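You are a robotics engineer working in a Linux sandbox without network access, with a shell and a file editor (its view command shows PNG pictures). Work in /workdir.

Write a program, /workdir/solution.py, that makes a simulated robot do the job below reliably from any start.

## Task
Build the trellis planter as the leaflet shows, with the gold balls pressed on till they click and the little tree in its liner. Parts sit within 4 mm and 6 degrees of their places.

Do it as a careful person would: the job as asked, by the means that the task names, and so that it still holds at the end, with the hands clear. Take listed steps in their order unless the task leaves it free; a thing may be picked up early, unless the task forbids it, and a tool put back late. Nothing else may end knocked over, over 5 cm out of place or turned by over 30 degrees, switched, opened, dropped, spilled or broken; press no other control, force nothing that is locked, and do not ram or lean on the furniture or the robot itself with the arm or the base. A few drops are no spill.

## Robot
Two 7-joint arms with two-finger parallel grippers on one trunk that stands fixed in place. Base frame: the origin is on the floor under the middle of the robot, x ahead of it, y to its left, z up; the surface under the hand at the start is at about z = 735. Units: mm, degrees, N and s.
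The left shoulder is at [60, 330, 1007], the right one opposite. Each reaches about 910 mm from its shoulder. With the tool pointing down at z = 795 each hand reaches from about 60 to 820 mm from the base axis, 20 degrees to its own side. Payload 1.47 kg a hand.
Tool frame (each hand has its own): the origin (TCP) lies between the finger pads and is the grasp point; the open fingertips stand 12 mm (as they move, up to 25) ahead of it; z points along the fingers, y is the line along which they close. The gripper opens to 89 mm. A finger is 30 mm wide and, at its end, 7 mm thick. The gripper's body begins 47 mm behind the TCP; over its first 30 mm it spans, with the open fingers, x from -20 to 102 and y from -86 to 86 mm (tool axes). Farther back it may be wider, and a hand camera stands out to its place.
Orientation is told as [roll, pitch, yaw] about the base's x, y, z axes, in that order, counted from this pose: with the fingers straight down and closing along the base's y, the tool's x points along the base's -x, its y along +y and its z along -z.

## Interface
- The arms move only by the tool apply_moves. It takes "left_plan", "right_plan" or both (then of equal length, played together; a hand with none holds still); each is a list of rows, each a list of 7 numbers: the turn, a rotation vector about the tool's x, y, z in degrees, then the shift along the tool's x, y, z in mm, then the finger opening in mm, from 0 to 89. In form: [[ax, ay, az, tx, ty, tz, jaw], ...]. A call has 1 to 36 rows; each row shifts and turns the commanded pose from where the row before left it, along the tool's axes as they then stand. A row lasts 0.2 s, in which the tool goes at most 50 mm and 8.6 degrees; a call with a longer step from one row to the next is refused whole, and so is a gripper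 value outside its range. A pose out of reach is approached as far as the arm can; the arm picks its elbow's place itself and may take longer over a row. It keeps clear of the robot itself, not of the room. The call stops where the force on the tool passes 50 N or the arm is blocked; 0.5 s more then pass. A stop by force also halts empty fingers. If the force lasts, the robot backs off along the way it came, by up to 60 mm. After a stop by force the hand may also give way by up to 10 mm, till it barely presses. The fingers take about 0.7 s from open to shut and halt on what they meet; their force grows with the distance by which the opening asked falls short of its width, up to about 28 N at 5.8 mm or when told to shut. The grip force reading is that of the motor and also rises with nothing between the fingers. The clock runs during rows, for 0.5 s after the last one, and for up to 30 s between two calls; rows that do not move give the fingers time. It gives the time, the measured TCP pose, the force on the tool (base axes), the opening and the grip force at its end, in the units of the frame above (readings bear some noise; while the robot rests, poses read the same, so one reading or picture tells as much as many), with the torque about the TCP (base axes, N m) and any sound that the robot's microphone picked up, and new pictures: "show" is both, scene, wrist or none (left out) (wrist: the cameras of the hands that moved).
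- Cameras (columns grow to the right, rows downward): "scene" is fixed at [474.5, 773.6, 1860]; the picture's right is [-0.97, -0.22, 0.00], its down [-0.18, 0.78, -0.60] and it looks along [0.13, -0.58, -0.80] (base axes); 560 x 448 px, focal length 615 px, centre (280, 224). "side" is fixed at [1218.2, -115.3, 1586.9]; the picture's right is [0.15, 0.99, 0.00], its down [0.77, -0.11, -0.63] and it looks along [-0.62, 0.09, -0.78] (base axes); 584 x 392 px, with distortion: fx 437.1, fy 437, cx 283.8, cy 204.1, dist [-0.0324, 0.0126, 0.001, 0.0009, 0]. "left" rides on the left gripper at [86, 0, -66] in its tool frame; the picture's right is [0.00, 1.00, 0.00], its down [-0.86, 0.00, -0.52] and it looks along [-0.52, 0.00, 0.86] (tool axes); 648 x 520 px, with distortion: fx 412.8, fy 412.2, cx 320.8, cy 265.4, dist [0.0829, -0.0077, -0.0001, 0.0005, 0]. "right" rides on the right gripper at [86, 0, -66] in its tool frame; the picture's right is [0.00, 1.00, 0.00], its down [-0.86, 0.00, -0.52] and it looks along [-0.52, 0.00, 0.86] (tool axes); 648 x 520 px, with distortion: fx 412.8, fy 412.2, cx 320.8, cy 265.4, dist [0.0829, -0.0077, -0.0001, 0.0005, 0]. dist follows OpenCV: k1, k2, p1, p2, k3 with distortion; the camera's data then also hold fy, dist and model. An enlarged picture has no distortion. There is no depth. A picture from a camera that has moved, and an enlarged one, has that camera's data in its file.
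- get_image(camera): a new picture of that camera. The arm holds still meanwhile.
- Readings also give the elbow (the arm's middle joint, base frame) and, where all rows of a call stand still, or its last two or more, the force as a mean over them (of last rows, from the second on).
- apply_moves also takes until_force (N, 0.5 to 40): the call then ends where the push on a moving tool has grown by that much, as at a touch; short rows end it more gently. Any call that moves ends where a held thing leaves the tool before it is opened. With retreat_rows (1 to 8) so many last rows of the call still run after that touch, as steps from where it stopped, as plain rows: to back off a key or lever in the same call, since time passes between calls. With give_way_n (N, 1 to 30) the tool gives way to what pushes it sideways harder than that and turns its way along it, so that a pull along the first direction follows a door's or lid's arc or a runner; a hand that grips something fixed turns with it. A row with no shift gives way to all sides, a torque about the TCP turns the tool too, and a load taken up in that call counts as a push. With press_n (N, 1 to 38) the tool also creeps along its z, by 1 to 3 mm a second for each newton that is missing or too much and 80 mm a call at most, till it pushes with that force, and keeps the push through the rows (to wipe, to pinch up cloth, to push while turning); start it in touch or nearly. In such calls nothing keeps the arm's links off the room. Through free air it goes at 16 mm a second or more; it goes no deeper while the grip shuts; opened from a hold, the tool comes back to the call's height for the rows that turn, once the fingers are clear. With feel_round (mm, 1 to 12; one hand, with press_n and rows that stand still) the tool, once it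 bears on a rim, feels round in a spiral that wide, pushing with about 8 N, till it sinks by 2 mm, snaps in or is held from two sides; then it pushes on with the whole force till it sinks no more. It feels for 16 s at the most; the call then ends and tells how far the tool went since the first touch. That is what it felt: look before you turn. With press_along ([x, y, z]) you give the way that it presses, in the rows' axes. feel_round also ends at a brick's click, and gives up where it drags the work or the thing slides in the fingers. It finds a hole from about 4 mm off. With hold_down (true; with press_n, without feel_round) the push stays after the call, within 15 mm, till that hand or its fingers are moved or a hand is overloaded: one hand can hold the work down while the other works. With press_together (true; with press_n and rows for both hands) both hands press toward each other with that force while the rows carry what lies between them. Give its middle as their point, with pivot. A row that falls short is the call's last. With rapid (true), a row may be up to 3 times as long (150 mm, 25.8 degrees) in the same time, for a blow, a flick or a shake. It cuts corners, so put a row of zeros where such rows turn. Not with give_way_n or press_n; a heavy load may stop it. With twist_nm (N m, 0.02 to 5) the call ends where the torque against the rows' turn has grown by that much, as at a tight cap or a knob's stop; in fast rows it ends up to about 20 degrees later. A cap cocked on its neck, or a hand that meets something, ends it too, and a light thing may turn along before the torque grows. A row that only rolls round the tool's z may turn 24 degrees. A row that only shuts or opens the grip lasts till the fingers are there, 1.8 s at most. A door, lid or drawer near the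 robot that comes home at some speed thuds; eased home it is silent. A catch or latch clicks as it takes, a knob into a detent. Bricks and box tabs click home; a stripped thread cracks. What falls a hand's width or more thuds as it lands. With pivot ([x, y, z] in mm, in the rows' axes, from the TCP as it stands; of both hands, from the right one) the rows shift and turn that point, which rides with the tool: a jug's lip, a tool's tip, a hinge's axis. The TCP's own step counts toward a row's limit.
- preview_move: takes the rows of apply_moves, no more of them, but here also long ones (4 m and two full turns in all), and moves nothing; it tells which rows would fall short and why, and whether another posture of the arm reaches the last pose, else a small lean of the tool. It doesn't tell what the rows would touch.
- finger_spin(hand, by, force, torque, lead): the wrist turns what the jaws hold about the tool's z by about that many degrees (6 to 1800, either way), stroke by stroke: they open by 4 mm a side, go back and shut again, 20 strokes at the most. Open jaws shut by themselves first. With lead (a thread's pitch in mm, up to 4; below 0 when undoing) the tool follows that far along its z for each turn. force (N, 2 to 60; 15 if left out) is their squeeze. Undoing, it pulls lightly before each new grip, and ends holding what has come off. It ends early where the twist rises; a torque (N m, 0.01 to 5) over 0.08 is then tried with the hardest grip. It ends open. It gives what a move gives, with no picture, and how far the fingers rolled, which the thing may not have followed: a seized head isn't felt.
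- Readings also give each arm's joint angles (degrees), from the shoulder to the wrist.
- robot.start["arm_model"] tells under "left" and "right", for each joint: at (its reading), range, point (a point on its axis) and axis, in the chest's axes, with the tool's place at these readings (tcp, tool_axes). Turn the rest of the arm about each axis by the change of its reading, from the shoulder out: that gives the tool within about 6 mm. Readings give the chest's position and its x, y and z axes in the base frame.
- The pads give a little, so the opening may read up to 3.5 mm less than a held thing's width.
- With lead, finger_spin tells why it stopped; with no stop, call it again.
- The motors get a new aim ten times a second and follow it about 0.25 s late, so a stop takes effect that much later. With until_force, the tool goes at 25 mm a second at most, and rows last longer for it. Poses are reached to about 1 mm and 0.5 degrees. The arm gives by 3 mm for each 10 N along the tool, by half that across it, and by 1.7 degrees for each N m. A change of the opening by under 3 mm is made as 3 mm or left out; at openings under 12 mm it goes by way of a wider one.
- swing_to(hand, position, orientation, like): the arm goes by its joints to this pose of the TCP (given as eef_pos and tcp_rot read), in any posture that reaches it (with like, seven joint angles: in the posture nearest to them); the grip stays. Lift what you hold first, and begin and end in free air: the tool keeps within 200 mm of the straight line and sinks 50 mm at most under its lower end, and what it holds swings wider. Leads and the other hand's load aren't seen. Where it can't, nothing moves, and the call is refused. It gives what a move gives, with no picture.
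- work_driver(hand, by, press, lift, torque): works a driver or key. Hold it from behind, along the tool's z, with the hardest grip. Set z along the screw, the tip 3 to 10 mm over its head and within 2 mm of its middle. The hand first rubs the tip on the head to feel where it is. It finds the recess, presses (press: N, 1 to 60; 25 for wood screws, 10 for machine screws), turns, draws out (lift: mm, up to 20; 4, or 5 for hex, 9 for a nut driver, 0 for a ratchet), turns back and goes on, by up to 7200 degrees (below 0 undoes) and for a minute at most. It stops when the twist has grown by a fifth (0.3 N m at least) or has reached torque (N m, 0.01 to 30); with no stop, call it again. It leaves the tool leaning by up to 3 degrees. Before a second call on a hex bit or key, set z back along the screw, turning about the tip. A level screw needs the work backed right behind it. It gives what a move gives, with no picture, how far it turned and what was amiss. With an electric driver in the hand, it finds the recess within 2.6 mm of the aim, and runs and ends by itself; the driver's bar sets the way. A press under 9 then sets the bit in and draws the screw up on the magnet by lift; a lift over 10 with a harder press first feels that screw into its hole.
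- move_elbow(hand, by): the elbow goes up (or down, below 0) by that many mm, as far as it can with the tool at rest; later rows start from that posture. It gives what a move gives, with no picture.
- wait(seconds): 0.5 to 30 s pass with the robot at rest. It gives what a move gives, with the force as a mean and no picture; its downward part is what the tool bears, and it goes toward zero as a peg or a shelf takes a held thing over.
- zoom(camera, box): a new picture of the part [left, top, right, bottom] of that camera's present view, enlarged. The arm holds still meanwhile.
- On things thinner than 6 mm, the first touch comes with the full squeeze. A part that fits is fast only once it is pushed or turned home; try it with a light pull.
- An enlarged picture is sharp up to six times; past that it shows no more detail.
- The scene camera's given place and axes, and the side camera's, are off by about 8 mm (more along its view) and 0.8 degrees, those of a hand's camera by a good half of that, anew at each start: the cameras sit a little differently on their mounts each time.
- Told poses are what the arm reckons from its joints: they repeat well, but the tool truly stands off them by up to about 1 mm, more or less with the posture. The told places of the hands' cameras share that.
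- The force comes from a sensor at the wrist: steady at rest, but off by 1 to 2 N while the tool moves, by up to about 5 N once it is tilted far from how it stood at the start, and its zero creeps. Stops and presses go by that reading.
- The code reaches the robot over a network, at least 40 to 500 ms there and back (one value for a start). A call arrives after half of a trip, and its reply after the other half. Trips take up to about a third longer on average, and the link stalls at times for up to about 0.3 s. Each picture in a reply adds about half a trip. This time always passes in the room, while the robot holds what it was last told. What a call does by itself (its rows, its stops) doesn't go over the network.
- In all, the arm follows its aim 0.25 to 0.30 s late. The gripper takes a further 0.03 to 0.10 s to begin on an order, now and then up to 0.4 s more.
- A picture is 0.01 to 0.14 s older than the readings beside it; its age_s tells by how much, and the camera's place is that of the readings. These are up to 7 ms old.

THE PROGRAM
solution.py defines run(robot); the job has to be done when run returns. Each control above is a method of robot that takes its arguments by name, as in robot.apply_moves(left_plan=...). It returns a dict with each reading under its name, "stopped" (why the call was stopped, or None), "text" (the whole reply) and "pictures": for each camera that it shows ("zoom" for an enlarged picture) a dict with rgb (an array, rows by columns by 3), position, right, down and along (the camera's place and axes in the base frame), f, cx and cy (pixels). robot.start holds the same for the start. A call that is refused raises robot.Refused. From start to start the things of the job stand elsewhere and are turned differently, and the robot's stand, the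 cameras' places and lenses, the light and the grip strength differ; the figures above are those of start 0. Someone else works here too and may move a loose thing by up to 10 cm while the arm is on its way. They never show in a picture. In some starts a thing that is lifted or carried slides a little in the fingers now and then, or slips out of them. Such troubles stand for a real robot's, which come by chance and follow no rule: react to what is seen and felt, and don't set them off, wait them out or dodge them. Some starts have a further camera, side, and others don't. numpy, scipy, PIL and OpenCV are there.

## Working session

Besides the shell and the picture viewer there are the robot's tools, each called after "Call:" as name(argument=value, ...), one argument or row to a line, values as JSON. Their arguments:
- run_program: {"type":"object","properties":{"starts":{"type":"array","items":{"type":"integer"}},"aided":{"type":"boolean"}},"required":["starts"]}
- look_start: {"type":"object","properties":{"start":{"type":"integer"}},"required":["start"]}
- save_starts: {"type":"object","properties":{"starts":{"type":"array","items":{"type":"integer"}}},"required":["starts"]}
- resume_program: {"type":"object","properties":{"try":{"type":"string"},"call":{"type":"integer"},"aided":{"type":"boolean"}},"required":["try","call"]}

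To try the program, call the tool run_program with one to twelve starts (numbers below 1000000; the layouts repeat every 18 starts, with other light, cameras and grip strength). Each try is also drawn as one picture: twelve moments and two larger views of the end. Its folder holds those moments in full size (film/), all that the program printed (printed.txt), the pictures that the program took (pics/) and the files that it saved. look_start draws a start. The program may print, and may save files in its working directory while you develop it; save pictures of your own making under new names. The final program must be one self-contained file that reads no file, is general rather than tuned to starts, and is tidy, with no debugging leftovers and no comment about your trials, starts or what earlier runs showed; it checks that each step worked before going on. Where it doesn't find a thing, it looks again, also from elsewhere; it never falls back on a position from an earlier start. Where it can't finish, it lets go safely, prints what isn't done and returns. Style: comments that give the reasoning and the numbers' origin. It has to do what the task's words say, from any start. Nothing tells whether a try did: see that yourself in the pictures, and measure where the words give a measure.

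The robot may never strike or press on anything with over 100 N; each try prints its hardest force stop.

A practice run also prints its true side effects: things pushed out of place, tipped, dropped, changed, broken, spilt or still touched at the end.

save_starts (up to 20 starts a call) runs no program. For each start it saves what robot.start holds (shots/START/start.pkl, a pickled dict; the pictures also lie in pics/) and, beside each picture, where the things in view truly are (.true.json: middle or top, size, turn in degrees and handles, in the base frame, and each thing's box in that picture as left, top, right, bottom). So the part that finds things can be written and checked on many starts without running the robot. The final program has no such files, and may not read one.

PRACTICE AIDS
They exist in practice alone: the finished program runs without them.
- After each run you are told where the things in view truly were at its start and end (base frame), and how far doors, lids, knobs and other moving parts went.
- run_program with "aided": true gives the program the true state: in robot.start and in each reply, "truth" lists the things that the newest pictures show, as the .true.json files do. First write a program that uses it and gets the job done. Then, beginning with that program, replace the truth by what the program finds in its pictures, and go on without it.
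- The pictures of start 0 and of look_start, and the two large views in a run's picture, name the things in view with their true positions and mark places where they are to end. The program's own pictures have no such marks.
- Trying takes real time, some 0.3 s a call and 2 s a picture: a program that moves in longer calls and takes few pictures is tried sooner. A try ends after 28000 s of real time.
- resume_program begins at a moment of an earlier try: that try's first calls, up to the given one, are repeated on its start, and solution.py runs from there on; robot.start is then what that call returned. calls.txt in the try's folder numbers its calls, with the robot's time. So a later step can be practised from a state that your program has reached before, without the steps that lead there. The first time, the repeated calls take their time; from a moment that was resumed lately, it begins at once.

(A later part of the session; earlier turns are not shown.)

```bash
cd /workdir && md5sum solution.py dev/solution_v014.py && wc -l solution.py src/* && diff -rq src src_v014; ls runs | tail -30; cat dev/final.py; cat dev/mk.sh
```

```text
118ceb710abb77375e18ce9034597384  solution.py
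118ceb710abb77375e18ce9034597384  dev/solution_v014.py
  1969 solution.py
    14 src/05_doc.py
    95 src/10_geometry.py
   188 src/20_arm.py
   322 src/30_parts.py
   365 src/40_plan.py
   346 src/50_vision.py
   219 src/60_find.py
   472 src/70_job.py
  3990 total
Files src/10_geometry.py and src_v014/10_geometry.py differ
Files src/30_parts.py and src_v014/30_parts.py differ
Files src/40_plan.py and src_v014/40_plan.py differ
Files src/60_find.py and src_v014/60_find.py differ
Files src/70_job.py and src_v014/70_job.py differ
012_start42
012_start43
012_start44
012_start45
012_start46
012_start47
013_start48
013_start49
013_start50
013_start51
013_start52
013_start53
013_start54
013_start55
013_start56
013_start57
013_start58
013_start59
014_start60
014_start61
014_start62
014_start63
014_start64
014_start65
014_start66
014_start67
014_start68
014_start69
014_start70
014_start71
import glob,re,ast
s=''.join(open(f).read() for f in sorted(glob.glob('/workdir/src/[0-9]*.py')))
s=re.sub(r'def (NOTE|DEBUG)\(\*a\): pass\n\n\n','',s)
s=re.sub(r'(?m)^ +(NOTE|DEBUG)\(.*\)\n','',s)
a=s.index('        ok = (match.quality > least'); b=s.index('            bench.add(kind, bench',a)
s=s[:a]+s[a:b].replace('ok = (','if (').replace('\n              ','\n                ').replace('\n        if ok:',':')+s[b:]
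s=re.sub(r'\n{4,}','\n\n\n',s).rstrip()+'\n'
assert 'NOTE' not in s and 'DEBUG' not in s
ast.parse(s); open('/workdir/solution.py','w').write(s)
L=s.splitlines(); print(len(L),'lines; longest',max(map(len,L)),'; over 110:',sum(len(l)>110 for l in L))
for n in set(re.findall(r'(?m)^\s*(?:def|class) (\w+)',s)+re.findall(r'\b([A-Z][A-Z_]{2,})\b',s)):
    if len(re.findall(r'\b'+n+r'\b',s))<2: print('unused',n)
#!/bin/bash
cd /workdir; cat src/[0-9]*.py dev/hooks.py > solution.py; python3 -m py_compile solution.py && echo built
```

```bash
cd /workdir && diff -ru src_v014 src | head -400
```

```text
diff -ru src_v014/10_geometry.py src/10_geometry.py
--- src_v014/10_geometry.py	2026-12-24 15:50:09.920042871 +0000
+++ src/10_geometry.py	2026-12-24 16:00:55.132997392 +0000
@@ -1,4 +1,5 @@
 import copy
+import functools
 import itertools
 
 import cv2
diff -ru src_v014/30_parts.py src/30_parts.py
--- src_v014/30_parts.py	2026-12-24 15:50:09.919937351 +0000
+++ src/30_parts.py	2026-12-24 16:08:30.095903731 +0000
@@ -148,6 +148,7 @@
     return np.vstack(wall + [[0, 0, 26, 28]] + crown)
 
 
+@functools.cache
 def hand_spheres(opening):
     """Spheres that cover the fingers, and those that cover the rest of the hand.
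 
@@ -187,6 +188,13 @@
         self.point, self.depth = carry(frame, point), depth
         self.nudge = np.eye(4)      # how the part is moved, in its own frame, as it is taken
         self.cost = (36 - depth + abs(aside)) / 2.5
+        self.firm = True
+
+    def as_makeshift(self):
+        """Mark this as a last resort, good only to get a part out into the open as it lies."""
+        self.firm = False
+        self.cost += 10 + max(6 - self.depth, 0)
+        return self
 
     def nudged(self, nudge, opening):
         other = copy.copy(self)
@@ -277,16 +285,17 @@
                 for yaw in ALL_ROUND for below, most in ((18.5, 40), (9, 10)) for tilt in tilts(most)]
     above = inverse(ball.pose) @ pose(middle_of("ball", ball.pose), (0, 0, heading(ball.pose[:3, 2])))
     grips = []
-    for yaw, tilt, aside in itertools.product(ALL_ROUND, tilts(50), (0, -4, 4, -7, 7, -10, 10)):
-        # Best across its axis. In a tight spot one pad has to take it by its foot, 9 mm farther out.
+    for yaw, tilt, aside in itertools.product(ALL_ROUND, tilts(45, step=5), range(-9, 10, 3)):
+        # It is best held across its axis. In a tight spot one pad has to take it by its foot,
+        # 9 mm farther out, or the pads' very edges have to do.
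         lengthwise = abs(wrapped(yaw, 180)) > 30
         point = carry(spin(yaw), (0, 4.5 * lengthwise * np.sign(wrapped(yaw)), 0))
-        # The fingertips' lower corner stays 2 mm above the table.
-        depth = depth_for(BALL_RADIUS - 2, tilt, aside)
-        if depth > 4:
+        depth = depth_for(BALL_RADIUS - 1.2, tilt, aside)       # the fingertips only just clear the table
+        if depth > 0:
             grip = Grip("ball and neck" if lengthwise else "ball", point, yaw, tilt, depth, aside, above)
-            grip.cost += 2 * lengthwise
-            grips += [grip, grip.nudged(np.eye(4), grip.width + 5)]
+            narrow = grip.nudged(np.eye(4), grip.width + 5)
+            firm = not lengthwise and depth > 4 and abs(aside) < 7 and tilt % 10 == 0
+            grips += [grip if firm else grip.as_makeshift(), narrow.as_makeshift()]
     return grips
 
 
diff -ru src_v014/40_plan.py src/40_plan.py
--- src_v014/40_plan.py	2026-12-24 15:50:09.920072480 +0000
+++ src/40_plan.py	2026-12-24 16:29:48.025574553 +0000
@@ -14,7 +14,7 @@
         self.base = None
         self.table = 735.0      # as told; measured once the board is found
         self.front = 0.0        # the x at which the table begins, likewise
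-        self.failed = []        # tool poses at which taking a part did not work
+        self.failed = []        # grips, as tool poses, with which a move did not work
 
     def add(self, kind, T):
         self.things.append(Thing(kind, T))
@@ -29,6 +29,12 @@
         return max([self.table] + [flat.position[2] for flat in flats
                                    if flat.distance([*point[:2], flat.position[2] - 1]) < 0])
 
+    def settled(self, kind, T):
+        """T, set onto its support if it is a ball's: that is too small for pictures to tell its height well."""
+        lowest = min(T[:3, 3], middle_of(kind, T) - BALL_RADIUS * UP, key=lambda point: point[2])
+        afloat = lowest[2] - self.support(lowest)
+        return shifted(T, -afloat * UP) if kind == "ball" and abs(afloat) < 4.5 else T
+
     def occupied(self, kind, T, skip=None, overlap=5.5):
         """Whether the spheres of a part at this pose reach that far into the base or another part."""
         spheres = posed([T], part_spheres(kind))[0]
@@ -94,12 +100,12 @@
                     if kind != "post"]      # its foot is too small
         if kind not in LYING or not thing.fallen:
             return [standing]
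-        # It is laid down with the same side up, but pointing elsewhere.
+        # It is laid down with the same side up, but pointing elsewhere; if need be, first just anyhow.
         roll = 90 - heading(thing.pose[2, :2])
         rest = LYING[kind] @ spin(roll - wrapped(roll, 90) if kind == "post" else roll)
         spots = [self.free_spots(thing, spin(yaw) @ rest) for yaw in (0, 180, 45, 135, 225, 315)]
-        return [standing, [Place(T, 0, 360) for choice in itertools.zip_longest(*spots)
-                           for T in choice if T is not None]]
+        laid = [T for choice in itertools.zip_longest(*spots) for T in choice if T is not None]
+        return [standing] + [[Place(T, 0, 360, anyhow=anyhow) for T in laid] for anyhow in (False, True)]
 
     def gaps(self, spheres, skip=None):
         """How far each sphere is from the nearest thing; exact up to 20 mm."""
@@ -182,13 +188,14 @@
 class Place:
     """A pose for a part. It is lowered in from entry mm, and may be turned in steps of period."""
 
-    def __init__(self, T, entry, period, is_seat=False):
+    def __init__(self, T, entry, period, is_seat=False, anyhow=False):
         self.pose, self.entry, self.period, self.is_seat = T, entry, period, is_seat
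+        self.anyhow = anyhow        # whether a makeshift grip will do to get the part here
 
 
 def slant(T):
     """How far the fingers point away from straight down."""
-    return angle(-T[:3, 2], UP)
+    return np.degrees(np.arccos(min(max(-T[2, 2], -1), 1)))
 
 
 class Plan:
@@ -258,9 +265,20 @@
                 least, plan.goal, plan.way_out = cost, goal, way
         return least
 
+    def open_grips(self, thing):
+        """The grips for which the hand has room where the thing is."""
+        key = thing, thing.pose.tobytes()
+        if key not in self.weighed:
+            grips = GRIPS[thing.kind](thing)
+            hands = np.vstack([posed([thing.pose @ grip.nudge @ grip.pose], np.vstack(hand_spheres(grip.opening)))
+                               for grip in grips])
+            self.weighed[key] = list(itertools.compress(grips, self.bench.gaps(hands, thing).min(1) > 0.5))
+        return self.weighed[key]
+
     def best_plan(self, thing, place):
         """The easiest way to bring a thing to a place, or None."""
-        plans = [Plan(arm, thing, grip, place) for grip in GRIPS[thing.kind](thing) for arm in self.arms]
+        plans = [Plan(arm, thing, grip, place) for grip in self.open_grips(thing) for arm in self.arms
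+                 if grip.firm or place.anyhow]
         best, least = None, np.inf
         for plan in sorted(plans, key=lambda plan: plan.cost):
             if plan.cost < least:
diff -ru src_v014/60_find.py src/60_find.py
--- src_v014/60_find.py	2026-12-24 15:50:09.919818551 +0000
+++ src/60_find.py	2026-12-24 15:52:13.523382428 +0000
@@ -79,7 +79,7 @@
               and match.count > 1.3 * max(len(view.visible_edges(kind, T, ())) for view in match.views))
         DEBUG(kind, ok, match.quality, T, match.count)
         if ok:
-            bench.add(kind, T)
+            bench.add(kind, bench.settled(kind, T))
 
 
 def resting_fits(bench, views, kind, support):
diff -ru src_v014/70_job.py src/70_job.py
--- src_v014/70_job.py	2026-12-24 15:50:09.920013461 +0000
+++ src/70_job.py	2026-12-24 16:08:30.096318631 +0000
@@ -239,7 +239,6 @@
             raise Trouble(f"the {thing.kind} is no longer where it was")
         thing.pose = match.pose
         self.check_neighbours(plan, view)
-        bench.failed.append(plan.pick)      # till it has worked
         arm.travel([shifted(plan.pick, plan.way_in * 48)])
         if thing.kind == "rim" and plan.grip.nudge[:3, 3].any():
             self.slide_over(plan)
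@@ -252,7 +251,6 @@
         self.carrying = plan
         arm.travel([plan.lifted], step=6)
         self.check_grip(plan)
-        bench.failed.pop()
 
     def slide_over(self, plan):
         """Pinch the rim with the very fingertips, and slide it till they can get past its rack."""
@@ -371,8 +369,10 @@
         """Bring a part to its goal, and check in the pictures that it stays there."""
         NOTE("plan", plan, None)
         thing = plan.thing
+        self.bench.failed.append(plan.pick)     # till it has worked
         self.take(plan)
         self.insert(plan)
+        self.bench.failed.pop()
         self.let_go(plan)
         if plan.place.is_seat:
             match = self.sighting(plan.arm, thing, plan.goal)
@@ -382,9 +382,10 @@
             NOTE("inspect", match, views)
         if match.quality < 0.4 or plan.place.is_seat and not in_place(thing.kind, match.pose, plan.goal):
             raise Trouble(f"the {thing.kind} is not where it was put")
-        thing.pose = match.pose
         if plan.place.is_seat:
             thing.pose, thing.seat = plan.goal, inverse(self.bench.base.pose) @ plan.goal
+        else:
+            thing.pose = self.bench.settled(thing.kind, match.pose)
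 
     # ---- The whole
 
```

```bash
cd /workdir && md5sum solution.py && cat dev/t7.py && cat dev/hooks.py
```

```text
118ceb710abb77375e18ce9034597384  solution.py
"""planner-only dry run on the true layouts"""
from off import *
NAMES={'grooved post':('post',68),'trellis panel':('panel',49),'planter rim':('rim',4.0),'zinc liner':('liner',60),'silk box tree':('tree',108),'ball finial':('ball',16)}
def layout(n):
    th={}
    for f in glob.glob(f'/workdir/shots/{n}/pics/*.true.json'):
        for t in json.load(open(f))['things']: th[(t['name'],tuple(t['centre']))]=t
    b=Bench()
    for t in th.values():
        if t['name'] in NAMES:
            k,h=NAMES[t['name']]; T=pose(t['centre'],(0,0,t['yaw']))@pose(turn=(t['tilt'],0,0))@pose((0,0,-h)); x=b.add(k,T)
            if k in('post','panel','rim'): b.add(k+' rack',T if k=='panel' else pose(x.position))
    y0=b.all('rim')[0].position[1]; b.base=b.add('base',pose((615,y0,767))); b.add('board',pose((695,y0,745))); b.add('pegs',pose((695,y0,745)))
    return b
def setpose(a,T):
    a.readings[a.name+'_eef_pos']=T[:3,3]; a.readings[a.name+'_tcp_rot']=Rotation.from_matrix((T@FINGERS_DOWN)[:3,:3]).as_euler('xyz',degrees=True)
def dry(b,arms,kinds=SEATS):
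    for a in arms:
        off=np.array([-300,400*a.side,330]); a.rest=camera_at(b.base.position+off,heading(-off),-35); setpose(a,a.rest)
    for kind in kinds:
        k=0
        while b.free_seats(kind) and b.loose(kind) and k<7:
            k+=1
            try:
                p=Planner(b,arms).next_plan(kind); a=p.arm; a.jaw=a.readings[a.name+'_width']=p.grip.opening
                print(kind[:2]+('*' if p.thing.fallen else '')+('' if p.place.is_seat else '>spot%s'%p.goal[:2,3]),a.name[0],'%d/%d %.1f'%(angle(-p.pick[:3,2],UP),slant(p.goal@p.grip.pose),p.cost)+' d%.0f'%p.grip.depth*p.thing.fallen+('n%.0f'%length(turn_between(p.grip.nudge,np.eye(4))))*(length(p.grip.nudge[:3,3])>0),end='; ')
                r=b.route(a,a.within_reach(shifted(p.pick,p.way_in*70))); setpose(a,p.lifted)
                T=p.goal@p.grip.pose; r+=b.route(a,shifted(T,UP*(p.place.entry+HOVER)),(p.thing,p.held)); setpose(a,a.within_reach(shifted(T,p.way_out*70)))
                bad=[a.posture(T)[:3] for T in r if not 12<a.posture(T)[1]<128 or abs(a.posture(T)[2])>165]
                if bad: print('[ROUTE',np.array(bad[len(bad)//2]),']',end='')
            except Trouble as e: print('TROUBLE',e,end=''); return
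            p.thing.pose=p.goal
            if p.place.is_seat: p.thing.seat=inverse(b.base.pose)@p.goal
if __name__=='__main__':
  for n in sys.argv[1:]:
    t=time.time(); print(n,end=': '); b=layout(int(n)%18); rng=np.random.default_rng(int(n)); arms=list(mkarms().values())
    if int(n)>17:
        for x in b.things:
            if x.kind in('ball','liner','tree'): x.pose=shifted(x.pose,rng.normal(0,.7,3))
        for a in arms: a.shoulder=a.shoulder+rng.normal(0,2.5,3)
    dry(b,arms); print('cpu %.0f'%(time.time()-t),flush=True)


import pickle as _pk, time as _tm, traceback as _tb
np.set_printoptions(precision=1,suppress=True,linewidth=260)
_F=open('log.txt','w'); _T0=_tm.time()
def _log(*a): print(*a,file=_F,flush=True)
class Spy:
    def __init__(s,robot):
        s.r=robot; s.start=robot.start; s.Refused=robot.Refused; s.n=0; s.truth=robot.start.get('truth') or []; s.time=0; s.prev=[]
    def __getattr__(s,name):
        def call(**kw):
            s.n+=1
            if s.n>1000 or _tm.time()-_T0>2800: raise SystemError('dev cap')
            try: o=getattr(s.r,name)(**kw)
            except s.r.Refused as e:
                _log(s.n,name,'REFUSED',e); raise
            if o.get('pictures'): s.prev=s.truth; s.truth=o.get('truth') or []
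            h=kw.get('hand') or ('left' if 'left_plan' in kw else 'right' if 'right_plan' in kw else None)
            if h and 'time_s' in o:
                s.time=o['time_s']
                op=' '.join(f'{k[:5]}={v}' for k,v in kw.items() if k in('until_force','press_n','feel_round'))
                _log(str(s.n),name[:2],h[0],'%.0f'%o['time_s'],len(kw.get(h+'_plan',[])),op,*[str(x).replace(',','') for x in (o[h+'_eef_pos'],o[h+'_tcp_rot'],'F',o[h+'_contact_force'],'w',o[h+'_width'],o[h+'_finger_force'],'q',np.round(o[h+'_joint angles']).astype(int).tolist())],(o['stopped'] or '').replace("the force on the tool changed by as much as was asked; the commanded pose now lies on the row's line, as far along as the tool got",'TOUCH'),o.get('heard') or '')
            elif o.get('heard'): _log(s.n,name,o['heard'])
            return o
        return call
_H={'post':68,'panel':49,'rim':4.5,'liner':60,'tree':108,'ball':16.5,'base':-11}
_vi=View.__init__
def _init(s,picture,arm):
    _vi(s,picture,arm); s.raw=picture; s.rd={k:v for k,v in arm.readings.items() if k.startswith(('left_','right_'))}; s.n=_S.n; s.truth=_S.truth
View.__init__=_init
def _pack(v): return dict(pic={**v.raw,'rgb':cv2.imencode('.jpg',v.raw['rgb'],[1,97,cv2.IMWRITE_JPEG_SAMPLING_FACTOR,cv2.IMWRITE_JPEG_SAMPLING_FACTOR_444])[1]},rd=v.rd,hand=v.arm.name,told=v.told,n=v.n,truth=v.truth)
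def _save(tag,views,**kw):
    _pk.dump(dict(views=[_pack(v) for v in views],things=[(t.kind,t.pose,t.seat) for t in _B.bench.things],arms={a.name:(a.camera,a.bias,a.cast) for a in _B.arms},**kw),open(f'{_S.n:04d}_{tag}.pkl','wb'))
def _vs(kind,T,views):
    c=carry(T,(0,0,_H[kind])); tr=[t for v in views for t in v.truth if kind in t['name']]
    if not tr: return ''
    t=min(tr,key=lambda t:length(t['centre']-c)); return 'vs %s tilt %.1f/%s'%(c-t['centre'],angle(T[:3,2],UP),t.get('tilt'))
def DEBUG(kind,ok,q,T=None,n=0):
    if kind=='cal': _log('CAL n',ok,'rms %.2f'%q.fun.std(),q.x[:3],q.x[3:6]*10)
    elif ok or q>.5: _log('FIND',kind,ok,'q %.2f n %d'%(q,n),T[:3,3],'tilt %.0f'%angle(T[:3,2],UP))
_ts=take_stock
def take_stock(bench,views):
    _save('stock',views); t=_tm.time(); _ts(bench,views)
    _log('STOCK %.0fs'%(_tm.time()-t),'missing',[k for k in SEATS if bench.missing(k)])
    for x in bench.things:
        if x.kind in SEATS and x.seat is None: _log('  HAVE',x.kind,x.position,_vs(x.kind,x.pose,views))
    for t in {(t['name'],tuple(t['centre']),t.get('tilt')) for v in views for t in v.truth if 'centre' in t}:
        k=next((k for k in SEATS if k in t[0] and 'rack' not in t[0]),None)
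        if k and not any(length(carry(x.pose,(0,0,_H[k]))-t[1])<6 for x in bench.all(k)): _log('  UNFOUND',*t)
_bi=Builder.__init__
def _binit(s,robot):
    global _B
    _B=s; _bi(s,robot)
Builder.__init__=_binit
def NOTE(tag,a=None,b=None):
    if tag=='plan': _log('PLAN',a.thing.kind,a.arm.name,a.thing.position,'tilt %.0f'%a.thing.tilt,'->',a.goal[:3,3],'seat' if a.place.is_seat else 'STOP tilt %.0f'%angle(a.goal[:3,2],UP),'slant %.0f/%.0f d%.0f cost %.1f'%(slant(a.pick),slant(a.goal@a.grip.pose),a.grip.depth,a.cost),'nudge %.0f'%length(turn_between(a.grip.nudge,np.eye(4))))
    elif tag=='near': _log('  NEAR',a.kind,a.position[:2],*['q %.2f n %d'%(m.quality,m.count) for m in b])
    elif tag=='watch': _log('  watch q %.2f n %d'%(a.quality,a.count),a.change[:3])
    elif isinstance(a,Match):
        _log(' ',tag.upper(),a.kind,'q %.2f n %d'%(a.quality,a.count),a.change,_vs(a.kind,a.pose,b))
        _save(tag+'_'+a.kind,b,kind=a.kind,guess=a.guess,frame=a.frame,pose=a.pose,others=[(t.kind,t.pose) for t in a.others])
    elif tag=='trouble': _log('TROUBLE',_S.n,a); print('   at call',_S.n)
    else: _log(' ',tag.upper(),a,np.round(b,1) if b is not None else '')
_run=run
def run(robot):
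    global _S
    _S=Spy(robot)
    try: _run(_S)
    except Exception as e:
        _log(_tb.format_exc()); print('CRASH',repr(e)[:150])
```

```bash
cd /workdir && cat src/05_doc.py src/70_job.py
```

```text
"""Builds the trellis planter in the leaflet's order: posts, panels, rim, balls, liner, tree.

All seeing is done with the hand cameras, which are first calibrated on the planter's base. Parts
are found by their colour and placed exactly by fitting their known edges to the pictures.

For each part a planner picks the arm and the grip that reach both the part and its seat with room
to spare. The part is looked at before it is taken, measured in the hand above its seat, lowered
by feel, and checked in both hands' pictures once it is let go. Each ball is pressed till it is
heard to click. When a check fails, the table is looked over anew and the work goes on from what
is seen there.

Units are mm, degrees and N, in the robot's base frame.
"""

# --------------------------------------------------------------------------
# The job
# --------------------------------------------------------------------------

STANDOFF = 70.0     # the hand looks at a part, and leaves it, from this far
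# Where to aim next if a part lands beside its hole, in units of the hole's play.
SEARCH = [(0, 0), (0, 0), (1, 0), (-1, 0), (0, 1), (0, -1), (1, 1), (-1, -1), (1, -1), (-1, 1)]
PLAY = {"post": 1.0, "panel": 1.5, "rim": 2.0, "ball": 1.5, "liner": 3.0, "tree": 2.5}
SHIFTS = (0, 90, -60)   # the table is looked over from other places each time
MISHAPS = 6             # so many are made good in one step of the leaflet


def in_place(kind, T, goal):
    """Within the task's 4 mm and 6 degrees, less what the cameras may be off."""
    return (length(middle_of(kind, T) - middle_of(kind, goal)) < 3.2 + (kind == "ball")
            and angle(T[:3, 2], goal[:3, 2]) < 5)


class Builder:
    def __init__(self, robot):
        readings = dict(robot.start)
        self.robot = robot
        self.arms = [Arm(robot, name, readings) for name in ("left", "right")]
        self.bench = Bench()
        self.carrying = None        # the plan whose part is in a hand
        self.shifts = itertools.cycle(SHIFTS)

    @property
    def planner(self):
        return Planner(self.bench, self.arms)

    # ---- Getting to know the table

    def overview(self, arm, shift):
        """Pictures of this arm's half of the table, from above the tallest part."""
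        arm.jaw, views = WIDE_OPEN, []
        arm.get_ready()
        for x, y in ((500, 450), (500, 270), (500, 90), (770, 90), (770, 270), (770, 450)):
            x, y = x + shift * np.sign(670 - x) / 2, (y + shift) * arm.side
            goal = arm.within_reach(camera_at((x, y, 1180), 180, 31 + (670 - x) / 8))
            arm.travel(arm.sweep(arm.tool, goal))
            views.append(arm.look())
        arm.travel(arm.sweep(arm.tool, arm.rest))
        return views

    def views_of_base(self, arm):
        """Pictures of the base with the hand turned and tilted, which tell the camera's mount."""
        views = []
        for turn, tilt, away in ((0, 45, 350), (90, 0, 360), (90, 31, 325), (160, 15, 325)):
            goal = camera_at(self.bench.base.position, 180 - arm.side * turn, tilt)
            goal = arm.within_reach(shifted(goal, -away * (goal @ CAMERA)[:3, 2]))
            arm.travel(arm.sweep(arm.tool, goal))
            views.append(arm.look())
        arm.travel(arm.sweep(arm.tool, arm.rest))
        return views

    def prepare(self):
        """Find the base, calibrate both cameras on it, then find all parts."""
        bench = self.bench
        for arm in self.arms:
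            arm.get_ready()
        for shift in itertools.islice(self.shifts, len(SHIFTS)):
            halves = [self.overview(arm, shift) for arm in self.arms]
            # Till they are calibrated the two cameras disagree, so each searches alone.
            accept(bench, [match for half in halves for match in
                           resting_fits(bench, half, "base", bench.table + BOARD_THICK)], 0.55)
            if bench.all("base"):
                break
        else:
            raise Trouble("the base is nowhere to be seen")
        base = bench.base = bench.all("base")[0]
        seen = []
        for arm, half in zip(self.arms, halves):
            # At rest, a hand watches the planter from the side and out of the other's way.
            offset = np.array([-300, 400 * arm.side, 330])
            arm.rest = camera_at(base.position + offset, heading(-offset), -35)
            seen.append(calibrate(arm, half + self.views_of_base(arm), base.pose))
        base.pose = shifted(turned(seen[0], turn_between(*seen) / 2, seen[0][:3, 3]),
                            (seen[1] - seen[0])[:3, 3] / 2)
        for arm, T in zip(self.arms, seen):
            arm.bias = base.position - T[:3, 3]

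        views = halves[0] + halves[1]
        board = Match(views, "board", pose(base.position - BASE_THICK * UP), [base])
        board.scan((120, 120, 0, 0, 0, 0), 4).refine((5, 5, 0, 0, 0, 2))
        bench.add("board", board.pose)
        bench.add("pegs", board.pose)
        bench.table = board.pose[2, 3] - BOARD_THICK
        bench.front = board.pose[0, 3] - BOARD_HALF[0] - 35
        take_stock(bench, views)
        if not bench.complete:
            self.survey("post")
        for kind in ("post", "panel", "rim"):       # these parts start out in their racks
            for thing in bench.all(kind):
                bench.add(f"{kind} rack", levelled(thing.pose) if kind == "panel" else pose(thing.position))

    def follow_base(self, views):
        """Check where the base is. If it was moved, what is built on it went along."""
        bench, base = self.bench, self.bench.base
        rough = candidates(Bench(), views, "base", base.position[2] - BASE_THICK, *RESTS["base"][0])
        for T in itertools.chain([base.pose], itertools.islice(rough, 3)):
            turn = wrapped(heading(T[:3, 0]) - heading(base.pose[:3, 0]), 90)
            guess = shifted(base.pose @ spin(turn), (T - base.pose)[:3, 3])
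            built = [Thing(thing.kind, guess @ thing.seat) for thing in bench.built()]
            match = Match(views, "base", guess, built).scan((8, 8, 0, 0, 0, 6), 2)
            if match.refine((5, 5, 0, 0, 0, 3)).quality > 0.62:
                NOTE("base", match.quality, match.change)
                # A smaller change is within the error of these views.
                if np.abs(carry(match.pose - base.pose, [(x, y, 0) for x, y in CORNERS])).max() > 1.5:
                    base.pose = match.pose
                    for thing in bench.built():
                        thing.pose = base.pose @ thing.seat
                return True
        return False

    def survey(self, kind):
        """Look the table over till every part is found. One of this kind may have landed in a seat."""
        bench = self.bench
        bench.things = bench.others(*(thing for other in SEATS for thing in bench.loose(other)))
        base_seen = False
        for shift in itertools.islice(self.shifts, len(SHIFTS)):
            views = [view for arm in self.arms for view in self.overview(arm, shift)]
            base_seen = base_seen or self.follow_base(views)
            for seat in bench.free_seats(kind) if base_seen else ():
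                goal = bench.base.pose @ seat
                match = locate(views, kind, goal, bench.others())
                DEBUG("seat " + kind, match.quality > 0.6, match.quality, match.pose)
                if match.quality > 0.6 and bench.missing(kind) and not bench.doubled(kind, match.pose):
                    bench.add(kind, match.pose).seat = seat if in_place(kind, match.pose, goal) else None
            take_stock(bench, views)
            if base_seen and bench.complete:
                break
        if not base_seen:
            raise Trouble("the base is not to be seen standing on the table")

    # ---- Looking at the work

    def park(self, arm):
        if not arm.rests:
            arm.travel(self.bench.route(arm, arm.rest))
        if arm.jaw < WIDE_OPEN:
            arm.set_jaw(WIDE_OPEN)

    def make_way(self, arm):
        """Bring the other arm to its rest, and return it."""
        other = next(other for other in self.arms if other is not arm)
        self.park(other)
        return other

    def begin(self, arm):
        """Give this arm the table to itself, and a posture in which it reaches all of it."""
        self.make_way(arm)
        if arm.wound_up and not arm.rests:
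            arm.follow(self.bench.route(arm, arm.ready))
        if arm.wound_up or arm.rests:
            arm.get_ready()

    def check_neighbours(self, plan, view):
        """Parts are carried low, so nothing near their way may have been moved."""
        bench = self.bench
        views = [view, self.make_way(plan.arm).look()]
        views[1].mind(plan.arm)
        way = np.linspace(plan.thing.position, plan.goal[:3, 3], 10)
        for thing in bench.others(plan.thing, *bench.built()):
            if thing.kind in SEATS and thing.distance(way).min() < 200:
                matches = [Match([view], thing.kind, thing.pose, bench.others(thing))
                           .scan((6, 6, 0, 0, 0, 0), 2).refine((3, 3, 3, 0, 0, 3), (3, 2)) for view in views]
                NOTE("near", thing, matches)
                if max([match.quality for match in matches if match.count > 50], default=1) < 0.33:
                    raise Trouble(f"a {thing.kind} has been moved")

    def both_views(self, arm, thing, T):
        """What the working hand and the resting hand see of the thing at T."""
        bench, base, watcher = self.bench, self.bench.base, self.make_way(arm)
        points = np.vstack([carry(T, part_spheres(thing.kind)[:, :3]),
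                            carry(base.pose, [(x, y, 0) for x, y in CORNERS])])
        around = np.vstack([points + step for step in 35 * np.vstack([np.eye(3), -np.eye(3)])])
        views = [arm.look(), watcher.look(around)]
        views[1].mind(arm)
        # An arm's small errors count where it watches from half a metre away, or fits a part
        # into the base itself. Such pictures are lined up on the base.
        screens = bench.others(base, thing) + [Thing(thing.kind, T)]
        for view in views if thing.kind in ("post", "panel") else views[1:]:
            match = Match([view], "base", base.pose, screens)
            match.scan((5, 5, 0, 0, 0, 0), 1).refine((3, 3, 1.5, 0, 0, 0.3))
            NOTE("watch", match, view)
            if match.quality > 0.5 and match.count > 20:
                view.told = base.pose @ inverse(match.pose) @ view.told
            elif match.quality < 0.35 and match.count > 45:
                raise Trouble("the base is no longer where it was")
        return views

    def gauge(self, plan):
        """Measure how the part sits in the hand. Returns the correction, in mm plus degrees."""
        arm, kind = plan.arm, plan.thing.kind
        self.check_grip(plan)
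        views = self.both_views(arm, plan.thing, arm.tool @ plan.held)
        guess = arm.tool @ plan.held
        # With y along the closing line: between flat pads a part slides in x and, mostly, in z,
        # and turns about y. Only a ball can roll about x as well. The pads tell how a slim post
        # is turned about z better than the pictures do.
        frame = pose(carry(guess, plan.grip.point), (0, 0, heading(arm.tool[:3, 1]) - 90))
        usual = (4.5, 1.5, 30, 0, 4, 0), (1.5, 1.5, 1.5, 1, 2, 1)
        wide = (((6, 0, 18, 24, 24, 0), (3, 1, 3, 6, 6, 1)) if kind == "ball"
                else ((12, 0, 30, 0, 45, 0), 3))
        matches = []
        for span, step in (usual, wide):
            match = Match(views, kind, guess, self.bench.others(plan.thing), frame)
            matches.append(match.scan(span, step).refine((3, 2, 8, 3, 4, 2 * (kind != "post"))))
            NOTE("gauge", match, views)
            if match.quality > 0.58:
                break
        match = max(matches, key=lambda match: match.quality - 0.002 * length(match.change))
        if match.quality < 0.4:
            raise Trouble(f"the {kind} is not to be seen in the hand")
        plan.held = inverse(arm.tool) @ match.pose
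        return length((match.pose - guess)[:3, 3]) + angle(match.pose[:3, 2], guess[:3, 2])

    def check_grip(self, plan):
        # The pads give by up to 3.5 mm, and the crown is lumpy.
        slack = 12 if plan.grip.width > 40 else min(4, 0.7 * plan.grip.width)
        if not -slack < plan.arm.width - plan.grip.width < slack + 3:
            raise Slipped(f"the fingers read {plan.arm.width} mm, which is no {plan.thing.kind}")

    # ---- Handling a part

    def take(self, plan):
        """Look at the part from close by, grip it and lift it."""
        arm, thing, bench = plan.arm, plan.thing, self.bench
        self.begin(arm)
        arm.jaw = plan.grip.opening
        arm.travel(bench.route(arm, arm.within_reach(shifted(plan.pick, plan.way_in * STANDOFF))))
        view = arm.look()
        match = Match([view], thing.kind, thing.pose, bench.others(thing),
                      pose(carry(thing.pose, plan.grip.point)))
        match.scan((6, 6, 0, 0, 0, 0), 1.5).refine((3, 3, 0.2, 0.2, 0.2, 5))
        NOTE("pre", match, [view])
        if match.quality < 0.42:
            raise Trouble(f"the {thing.kind} is no longer where it was")
        thing.pose = match.pose
        self.check_neighbours(plan, view)
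        arm.travel([shifted(plan.pick, plan.way_in * 48)])
        if thing.kind == "rim" and plan.grip.nudge[:3, 3].any():
            self.slide_over(plan)
        arm.go(plan.pick, step=5, until_force=6)
        if length((plan.pick - arm.tool)[:3, 3]) > 3:
            raise Trouble(f"the fingers met something on their way to the {thing.kind}")
        arm.set_jaw(0)
        if not (thing.kind == "panel" and thing.fallen):    # that one lies askew till it is lifted
            self.check_grip(plan)
        self.carrying = plan
        arm.travel([plan.lifted], step=6)
        self.check_grip(plan)

    def slide_over(self, plan):
        """Pinch the rim with the very fingertips, and slide it till they can get past its rack."""
        arm = plan.arm
        lowest = carry(plan.pick, [(x, 0, fingertip(plan.grip.width)) for x in (-15, 15)])[:, 2].min()
        up = UP * (plan.thing.position[2] + 2.5 - lowest)
        pinch = shifted(plan.thing.pose @ plan.grip.pose, up)
        arm.follow([shifted(pinch, 15 * plan.way_in), pinch], step=5, until_force=6)
        arm.set_jaw(0)
        self.check_grip(plan)
        arm.go(shifted(plan.pick, up), step=3)
        arm.set_jaw(plan.grip.opening)

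    def above(self, plan, height, aside=(0, 0), turn=(0, 0, 0)):
        """The tool's pose with the part this far above its goal."""
        level = pose(plan.goal[:3, 3], (0, 0, heading(plan.goal[:3, 1]) - 90))
        return level @ pose((*aside, height), turn) @ inverse(level) @ plan.goal @ inverse(plan.held)

    def gap(self, plan):
        """How far the part still is above its goal."""
        return (plan.arm.tool @ plan.held - plan.goal)[2, 3]

    def line_up(self, plan):
        """Bring the part over its goal, till the pictures show it where it is thought to be."""
        arm, entry = plan.arm, plan.place.entry
        for _ in range(3):
            if arm.strain(self.above(plan, entry)) == np.inf:       # it has turned in the hand
                self.planner.choose_turn(plan)
            hover = arm.within_reach(self.above(plan, entry + HOVER))
            arm.travel(self.bench.route(arm, hover, (plan.thing, plan.held)))
            if self.gauge(plan) < 5:
                return

    def enter(self, plan, aside):
        """Lower the part gently into the mouth of its seat. Tells whether it went in."""
        arm, mouth = plan.arm, plan.place.entry
        if plan.in_grooves:
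            # The grooves leave 1 mm a side. Tipped by 4 degrees, one corner dips in well inside
            # its groove and is slid home; that leaves all the play to the other corner.
            path = [self.above(plan, mouth + height, aside + (x, 0), (0, tip, 0))
                    for x, height, tip in ((-2, 12, 4), (-2, 7, 4), (-2, 0.5, 4), (1.3, 0, 4),
                                           (1.3, -7, 4), (0, -14, 0))]
        else:
            path = [self.above(plan, mouth + height, aside) for height in (8, 3, -7)]
        # Two short steps down, each mending the last one's miss, take up the joints' slack.
        for T in path[:2]:
            arm.go(T, step=4, until_force=4)
        arm.follow(path[2:], step=1.2, until_force=4)
        return self.gap(plan) < mouth - (10 if plan.in_grooves else 5)

    def lower(self, plan):
        """Lower the part till it bears. Tells whether that is at its goal."""
        arm = plan.arm
        for force in (4, 9):        # the second is for a part that only rubs
            if self.gap(plan) > 12:
                arm.go(self.above(plan, 7), step=5, until_force=force + 1)
            if self.gap(plan) < 12:
                arm.go(self.above(plan, -6), step=1.5, until_force=force)
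            # A ball first rests on its catch, 2 mm up.
            if self.gap(plan) < 2.5 + 2 * (plan.thing.kind == "ball"):
                break
        # Below its goal it has met nothing. A panel that binds near its end slides on once it is free.
        return -4.5 < self.gap(plan) < (30 if plan.in_grooves else 6)

    def insert(self, plan):
        arm, kind, entry = plan.arm, plan.thing.kind, plan.place.entry
        for step in SEARCH:
            self.line_up(plan)
            entered = not entry or self.enter(plan, PLAY[kind] * np.array(step))
            NOTE("entered", entered, self.gap(plan))
            if entered and self.lower(plan):
                NOTE("lowered", True, self.gap(plan))
                return
            arm.go(shifted(arm.tool, UP * (entry + HOVER - self.gap(plan))), step=6)
        raise Trouble(f"the {kind} does not go in")

    def press_home(self, ball):
        """Press a ball down with the shut fingertips. In a grip it would slide at about 20 N."""
        arm, top = self.planner.pressing_pose(ball)
        self.begin(arm)
        arm.set_jaw(0)
        arm.travel(self.bench.route(arm, shifted(top, 12 * UP)))
        for force in (25, 36):      # push fits take up to 24 N
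            arm.heard = ""
            # The arm gives 1 mm for each newton, so the aim lies well below the ball's top.
            arm.go(shifted(top, -1.5 * force * UP), step=2, until_force=force)
            NOTE("press", arm.heard, (arm.tool - top)[:3, 3])
            ball.clicked = "snap" in arm.heard or "click" in arm.heard
            arm.travel([shifted(top, 12 * UP)], step=6)
            if ball.clicked:
                return
        # It may have clicked earlier. On its catch it would stand 2 mm proud.
        match = self.sighting(arm, ball, self.bench.base.pose @ ball.seat)
        ball.clicked = match.quality > 0.4 and match.change[2] < 1.2
        if not ball.clicked:
            raise Trouble("a ball does not click")

    def let_go(self, plan):
        arm = plan.arm
        arm.set_jaw(plan.grip.release)
        self.carrying = None
        arm.travel([shifted(arm.tool, plan.way_out * 40),
                    arm.within_reach(shifted(arm.tool, plan.way_out * STANDOFF))], step=12)

    def sighting(self, arm, thing, T):
        """The fit, in both hands' pictures, of a thing that should be at T."""
        views = self.both_views(arm, thing, T)
        frame = shifted(T, middle_of(thing.kind, T) - T[:3, 3])
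        match = Match(views, thing.kind, T, self.bench.others(thing), frame)
        along = 0 if thing.kind == "panel" else 3       # its grooves hide its ends, and hold them
        match.scan((along, 3, 6, 0, 0, 0), 1.5).refine((along, 3, 3, 1, 1, 3))
        NOTE("inspect", match, views)
        return match

    def move(self, plan):
        """Bring a part to its goal, and check in the pictures that it stays there."""
        NOTE("plan", plan, None)
        thing = plan.thing
        self.bench.failed.append(plan.pick)     # till it has worked
        self.take(plan)
        self.insert(plan)
        self.bench.failed.pop()
        self.let_go(plan)
        if plan.place.is_seat:
            match = self.sighting(plan.arm, thing, plan.goal)
        else:       # it may lean or roll a little
            views = self.both_views(plan.arm, thing, plan.goal)
            match = locate(views, thing.kind, plan.goal, self.bench.others(thing))
            NOTE("inspect", match, views)
        if match.quality < 0.4 or plan.place.is_seat and not in_place(thing.kind, match.pose, plan.goal):
            raise Trouble(f"the {thing.kind} is not where it was put")
        if plan.place.is_seat:
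            thing.pose, thing.seat = plan.goal, inverse(self.bench.base.pose) @ plan.goal
        else:
            thing.pose = self.bench.settled(thing.kind, match.pose)

    # ---- The whole

    def put_back(self, plan):
        """Lower the carried part to where it was taken from, and open the hand there."""
        arm = plan.arm
        over = arm.within_reach(shifted(plan.lifted, UP * HOVER))
        arm.follow(self.bench.route(arm, over, (plan.thing, plan.held)))
        arm.follow([plan.lifted, plan.pick], step=3, until_force=5)

    def clear_hands(self):
        """Put back what is held, and draw both hands out to their rest."""
        plan, self.carrying = self.carrying, None
        if plan:
            try:
                self.check_grip(plan)
                self.put_back(plan)
            except Slipped:
                pass
        for arm in self.arms:
            if not arm.rests:
                if arm.jaw == 0:
                    arm.set_jaw(min(max(arm.width, 3) + 10, WIDE_OPEN))
                arm.go(arm.within_reach(arm.tool @ pose((0, 0, -40))), step=12)
            self.park(arm)

    def unpressed(self):
        return [ball for ball in self.bench.all("ball") if ball.seat is not None and not ball.clicked]

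    def advance(self, kind):
        """Do the next thing that this step of the leaflet needs."""
        if self.unpressed():
            self.press_home(self.unpressed()[0])
        else:
            self.move(self.planner.next_plan(kind))

    def fit_all(self, kind):
        """One step of the leaflet. After a mishap the table is looked over anew."""
        bench, mishaps, upset = self.bench, 0, False
        for moves in itertools.count():
            if not upset and not self.unpressed():
                if not bench.free_seats(kind):
                    return
                if not bench.loose(kind):
                    raise Trouble(f"no loose {kind} is to be seen from anywhere")
            if moves > 3 * len(SEATS[kind]) + 5 * mishaps:      # stopover, seat and press for each
                raise Trouble(f"the work on the {kind} makes no headway")
            try:
                if upset:
                    self.clear_hands()
                    self.survey(kind)
                else:
                    self.advance(kind)
                upset = False
            except Trouble as trouble:
                NOTE("trouble", trouble, None)
                mishaps, upset = mishaps + 1, True
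                if mishaps > MISHAPS:
                    raise
                print(f"Looking again, as {trouble}.")

    def left_to_do(self):
        left = [f"{len(self.bench.free_seats(kind))} x {kind} not built in"
                for kind in SEATS if self.bench.free_seats(kind)]
        return left + ["a ball not pressed home"] * len(self.unpressed())


def NOTE(*a): pass


def run(robot):
    builder = Builder(robot)
    try:
        builder.prepare()
        for kind in SEATS:
            builder.fit_all(kind)
    except (Trouble, robot.Refused) as trouble:
        print(f"Stopping, as {trouble}.")
    try:
        builder.clear_hands()
    except (Trouble, robot.Refused) as trouble:
        print(f"The hands are not back at rest, as {trouble}.")
    left = builder.left_to_do()
    print(f"Not done: {', '.join(left)}." if left else "The planter is built.")
```

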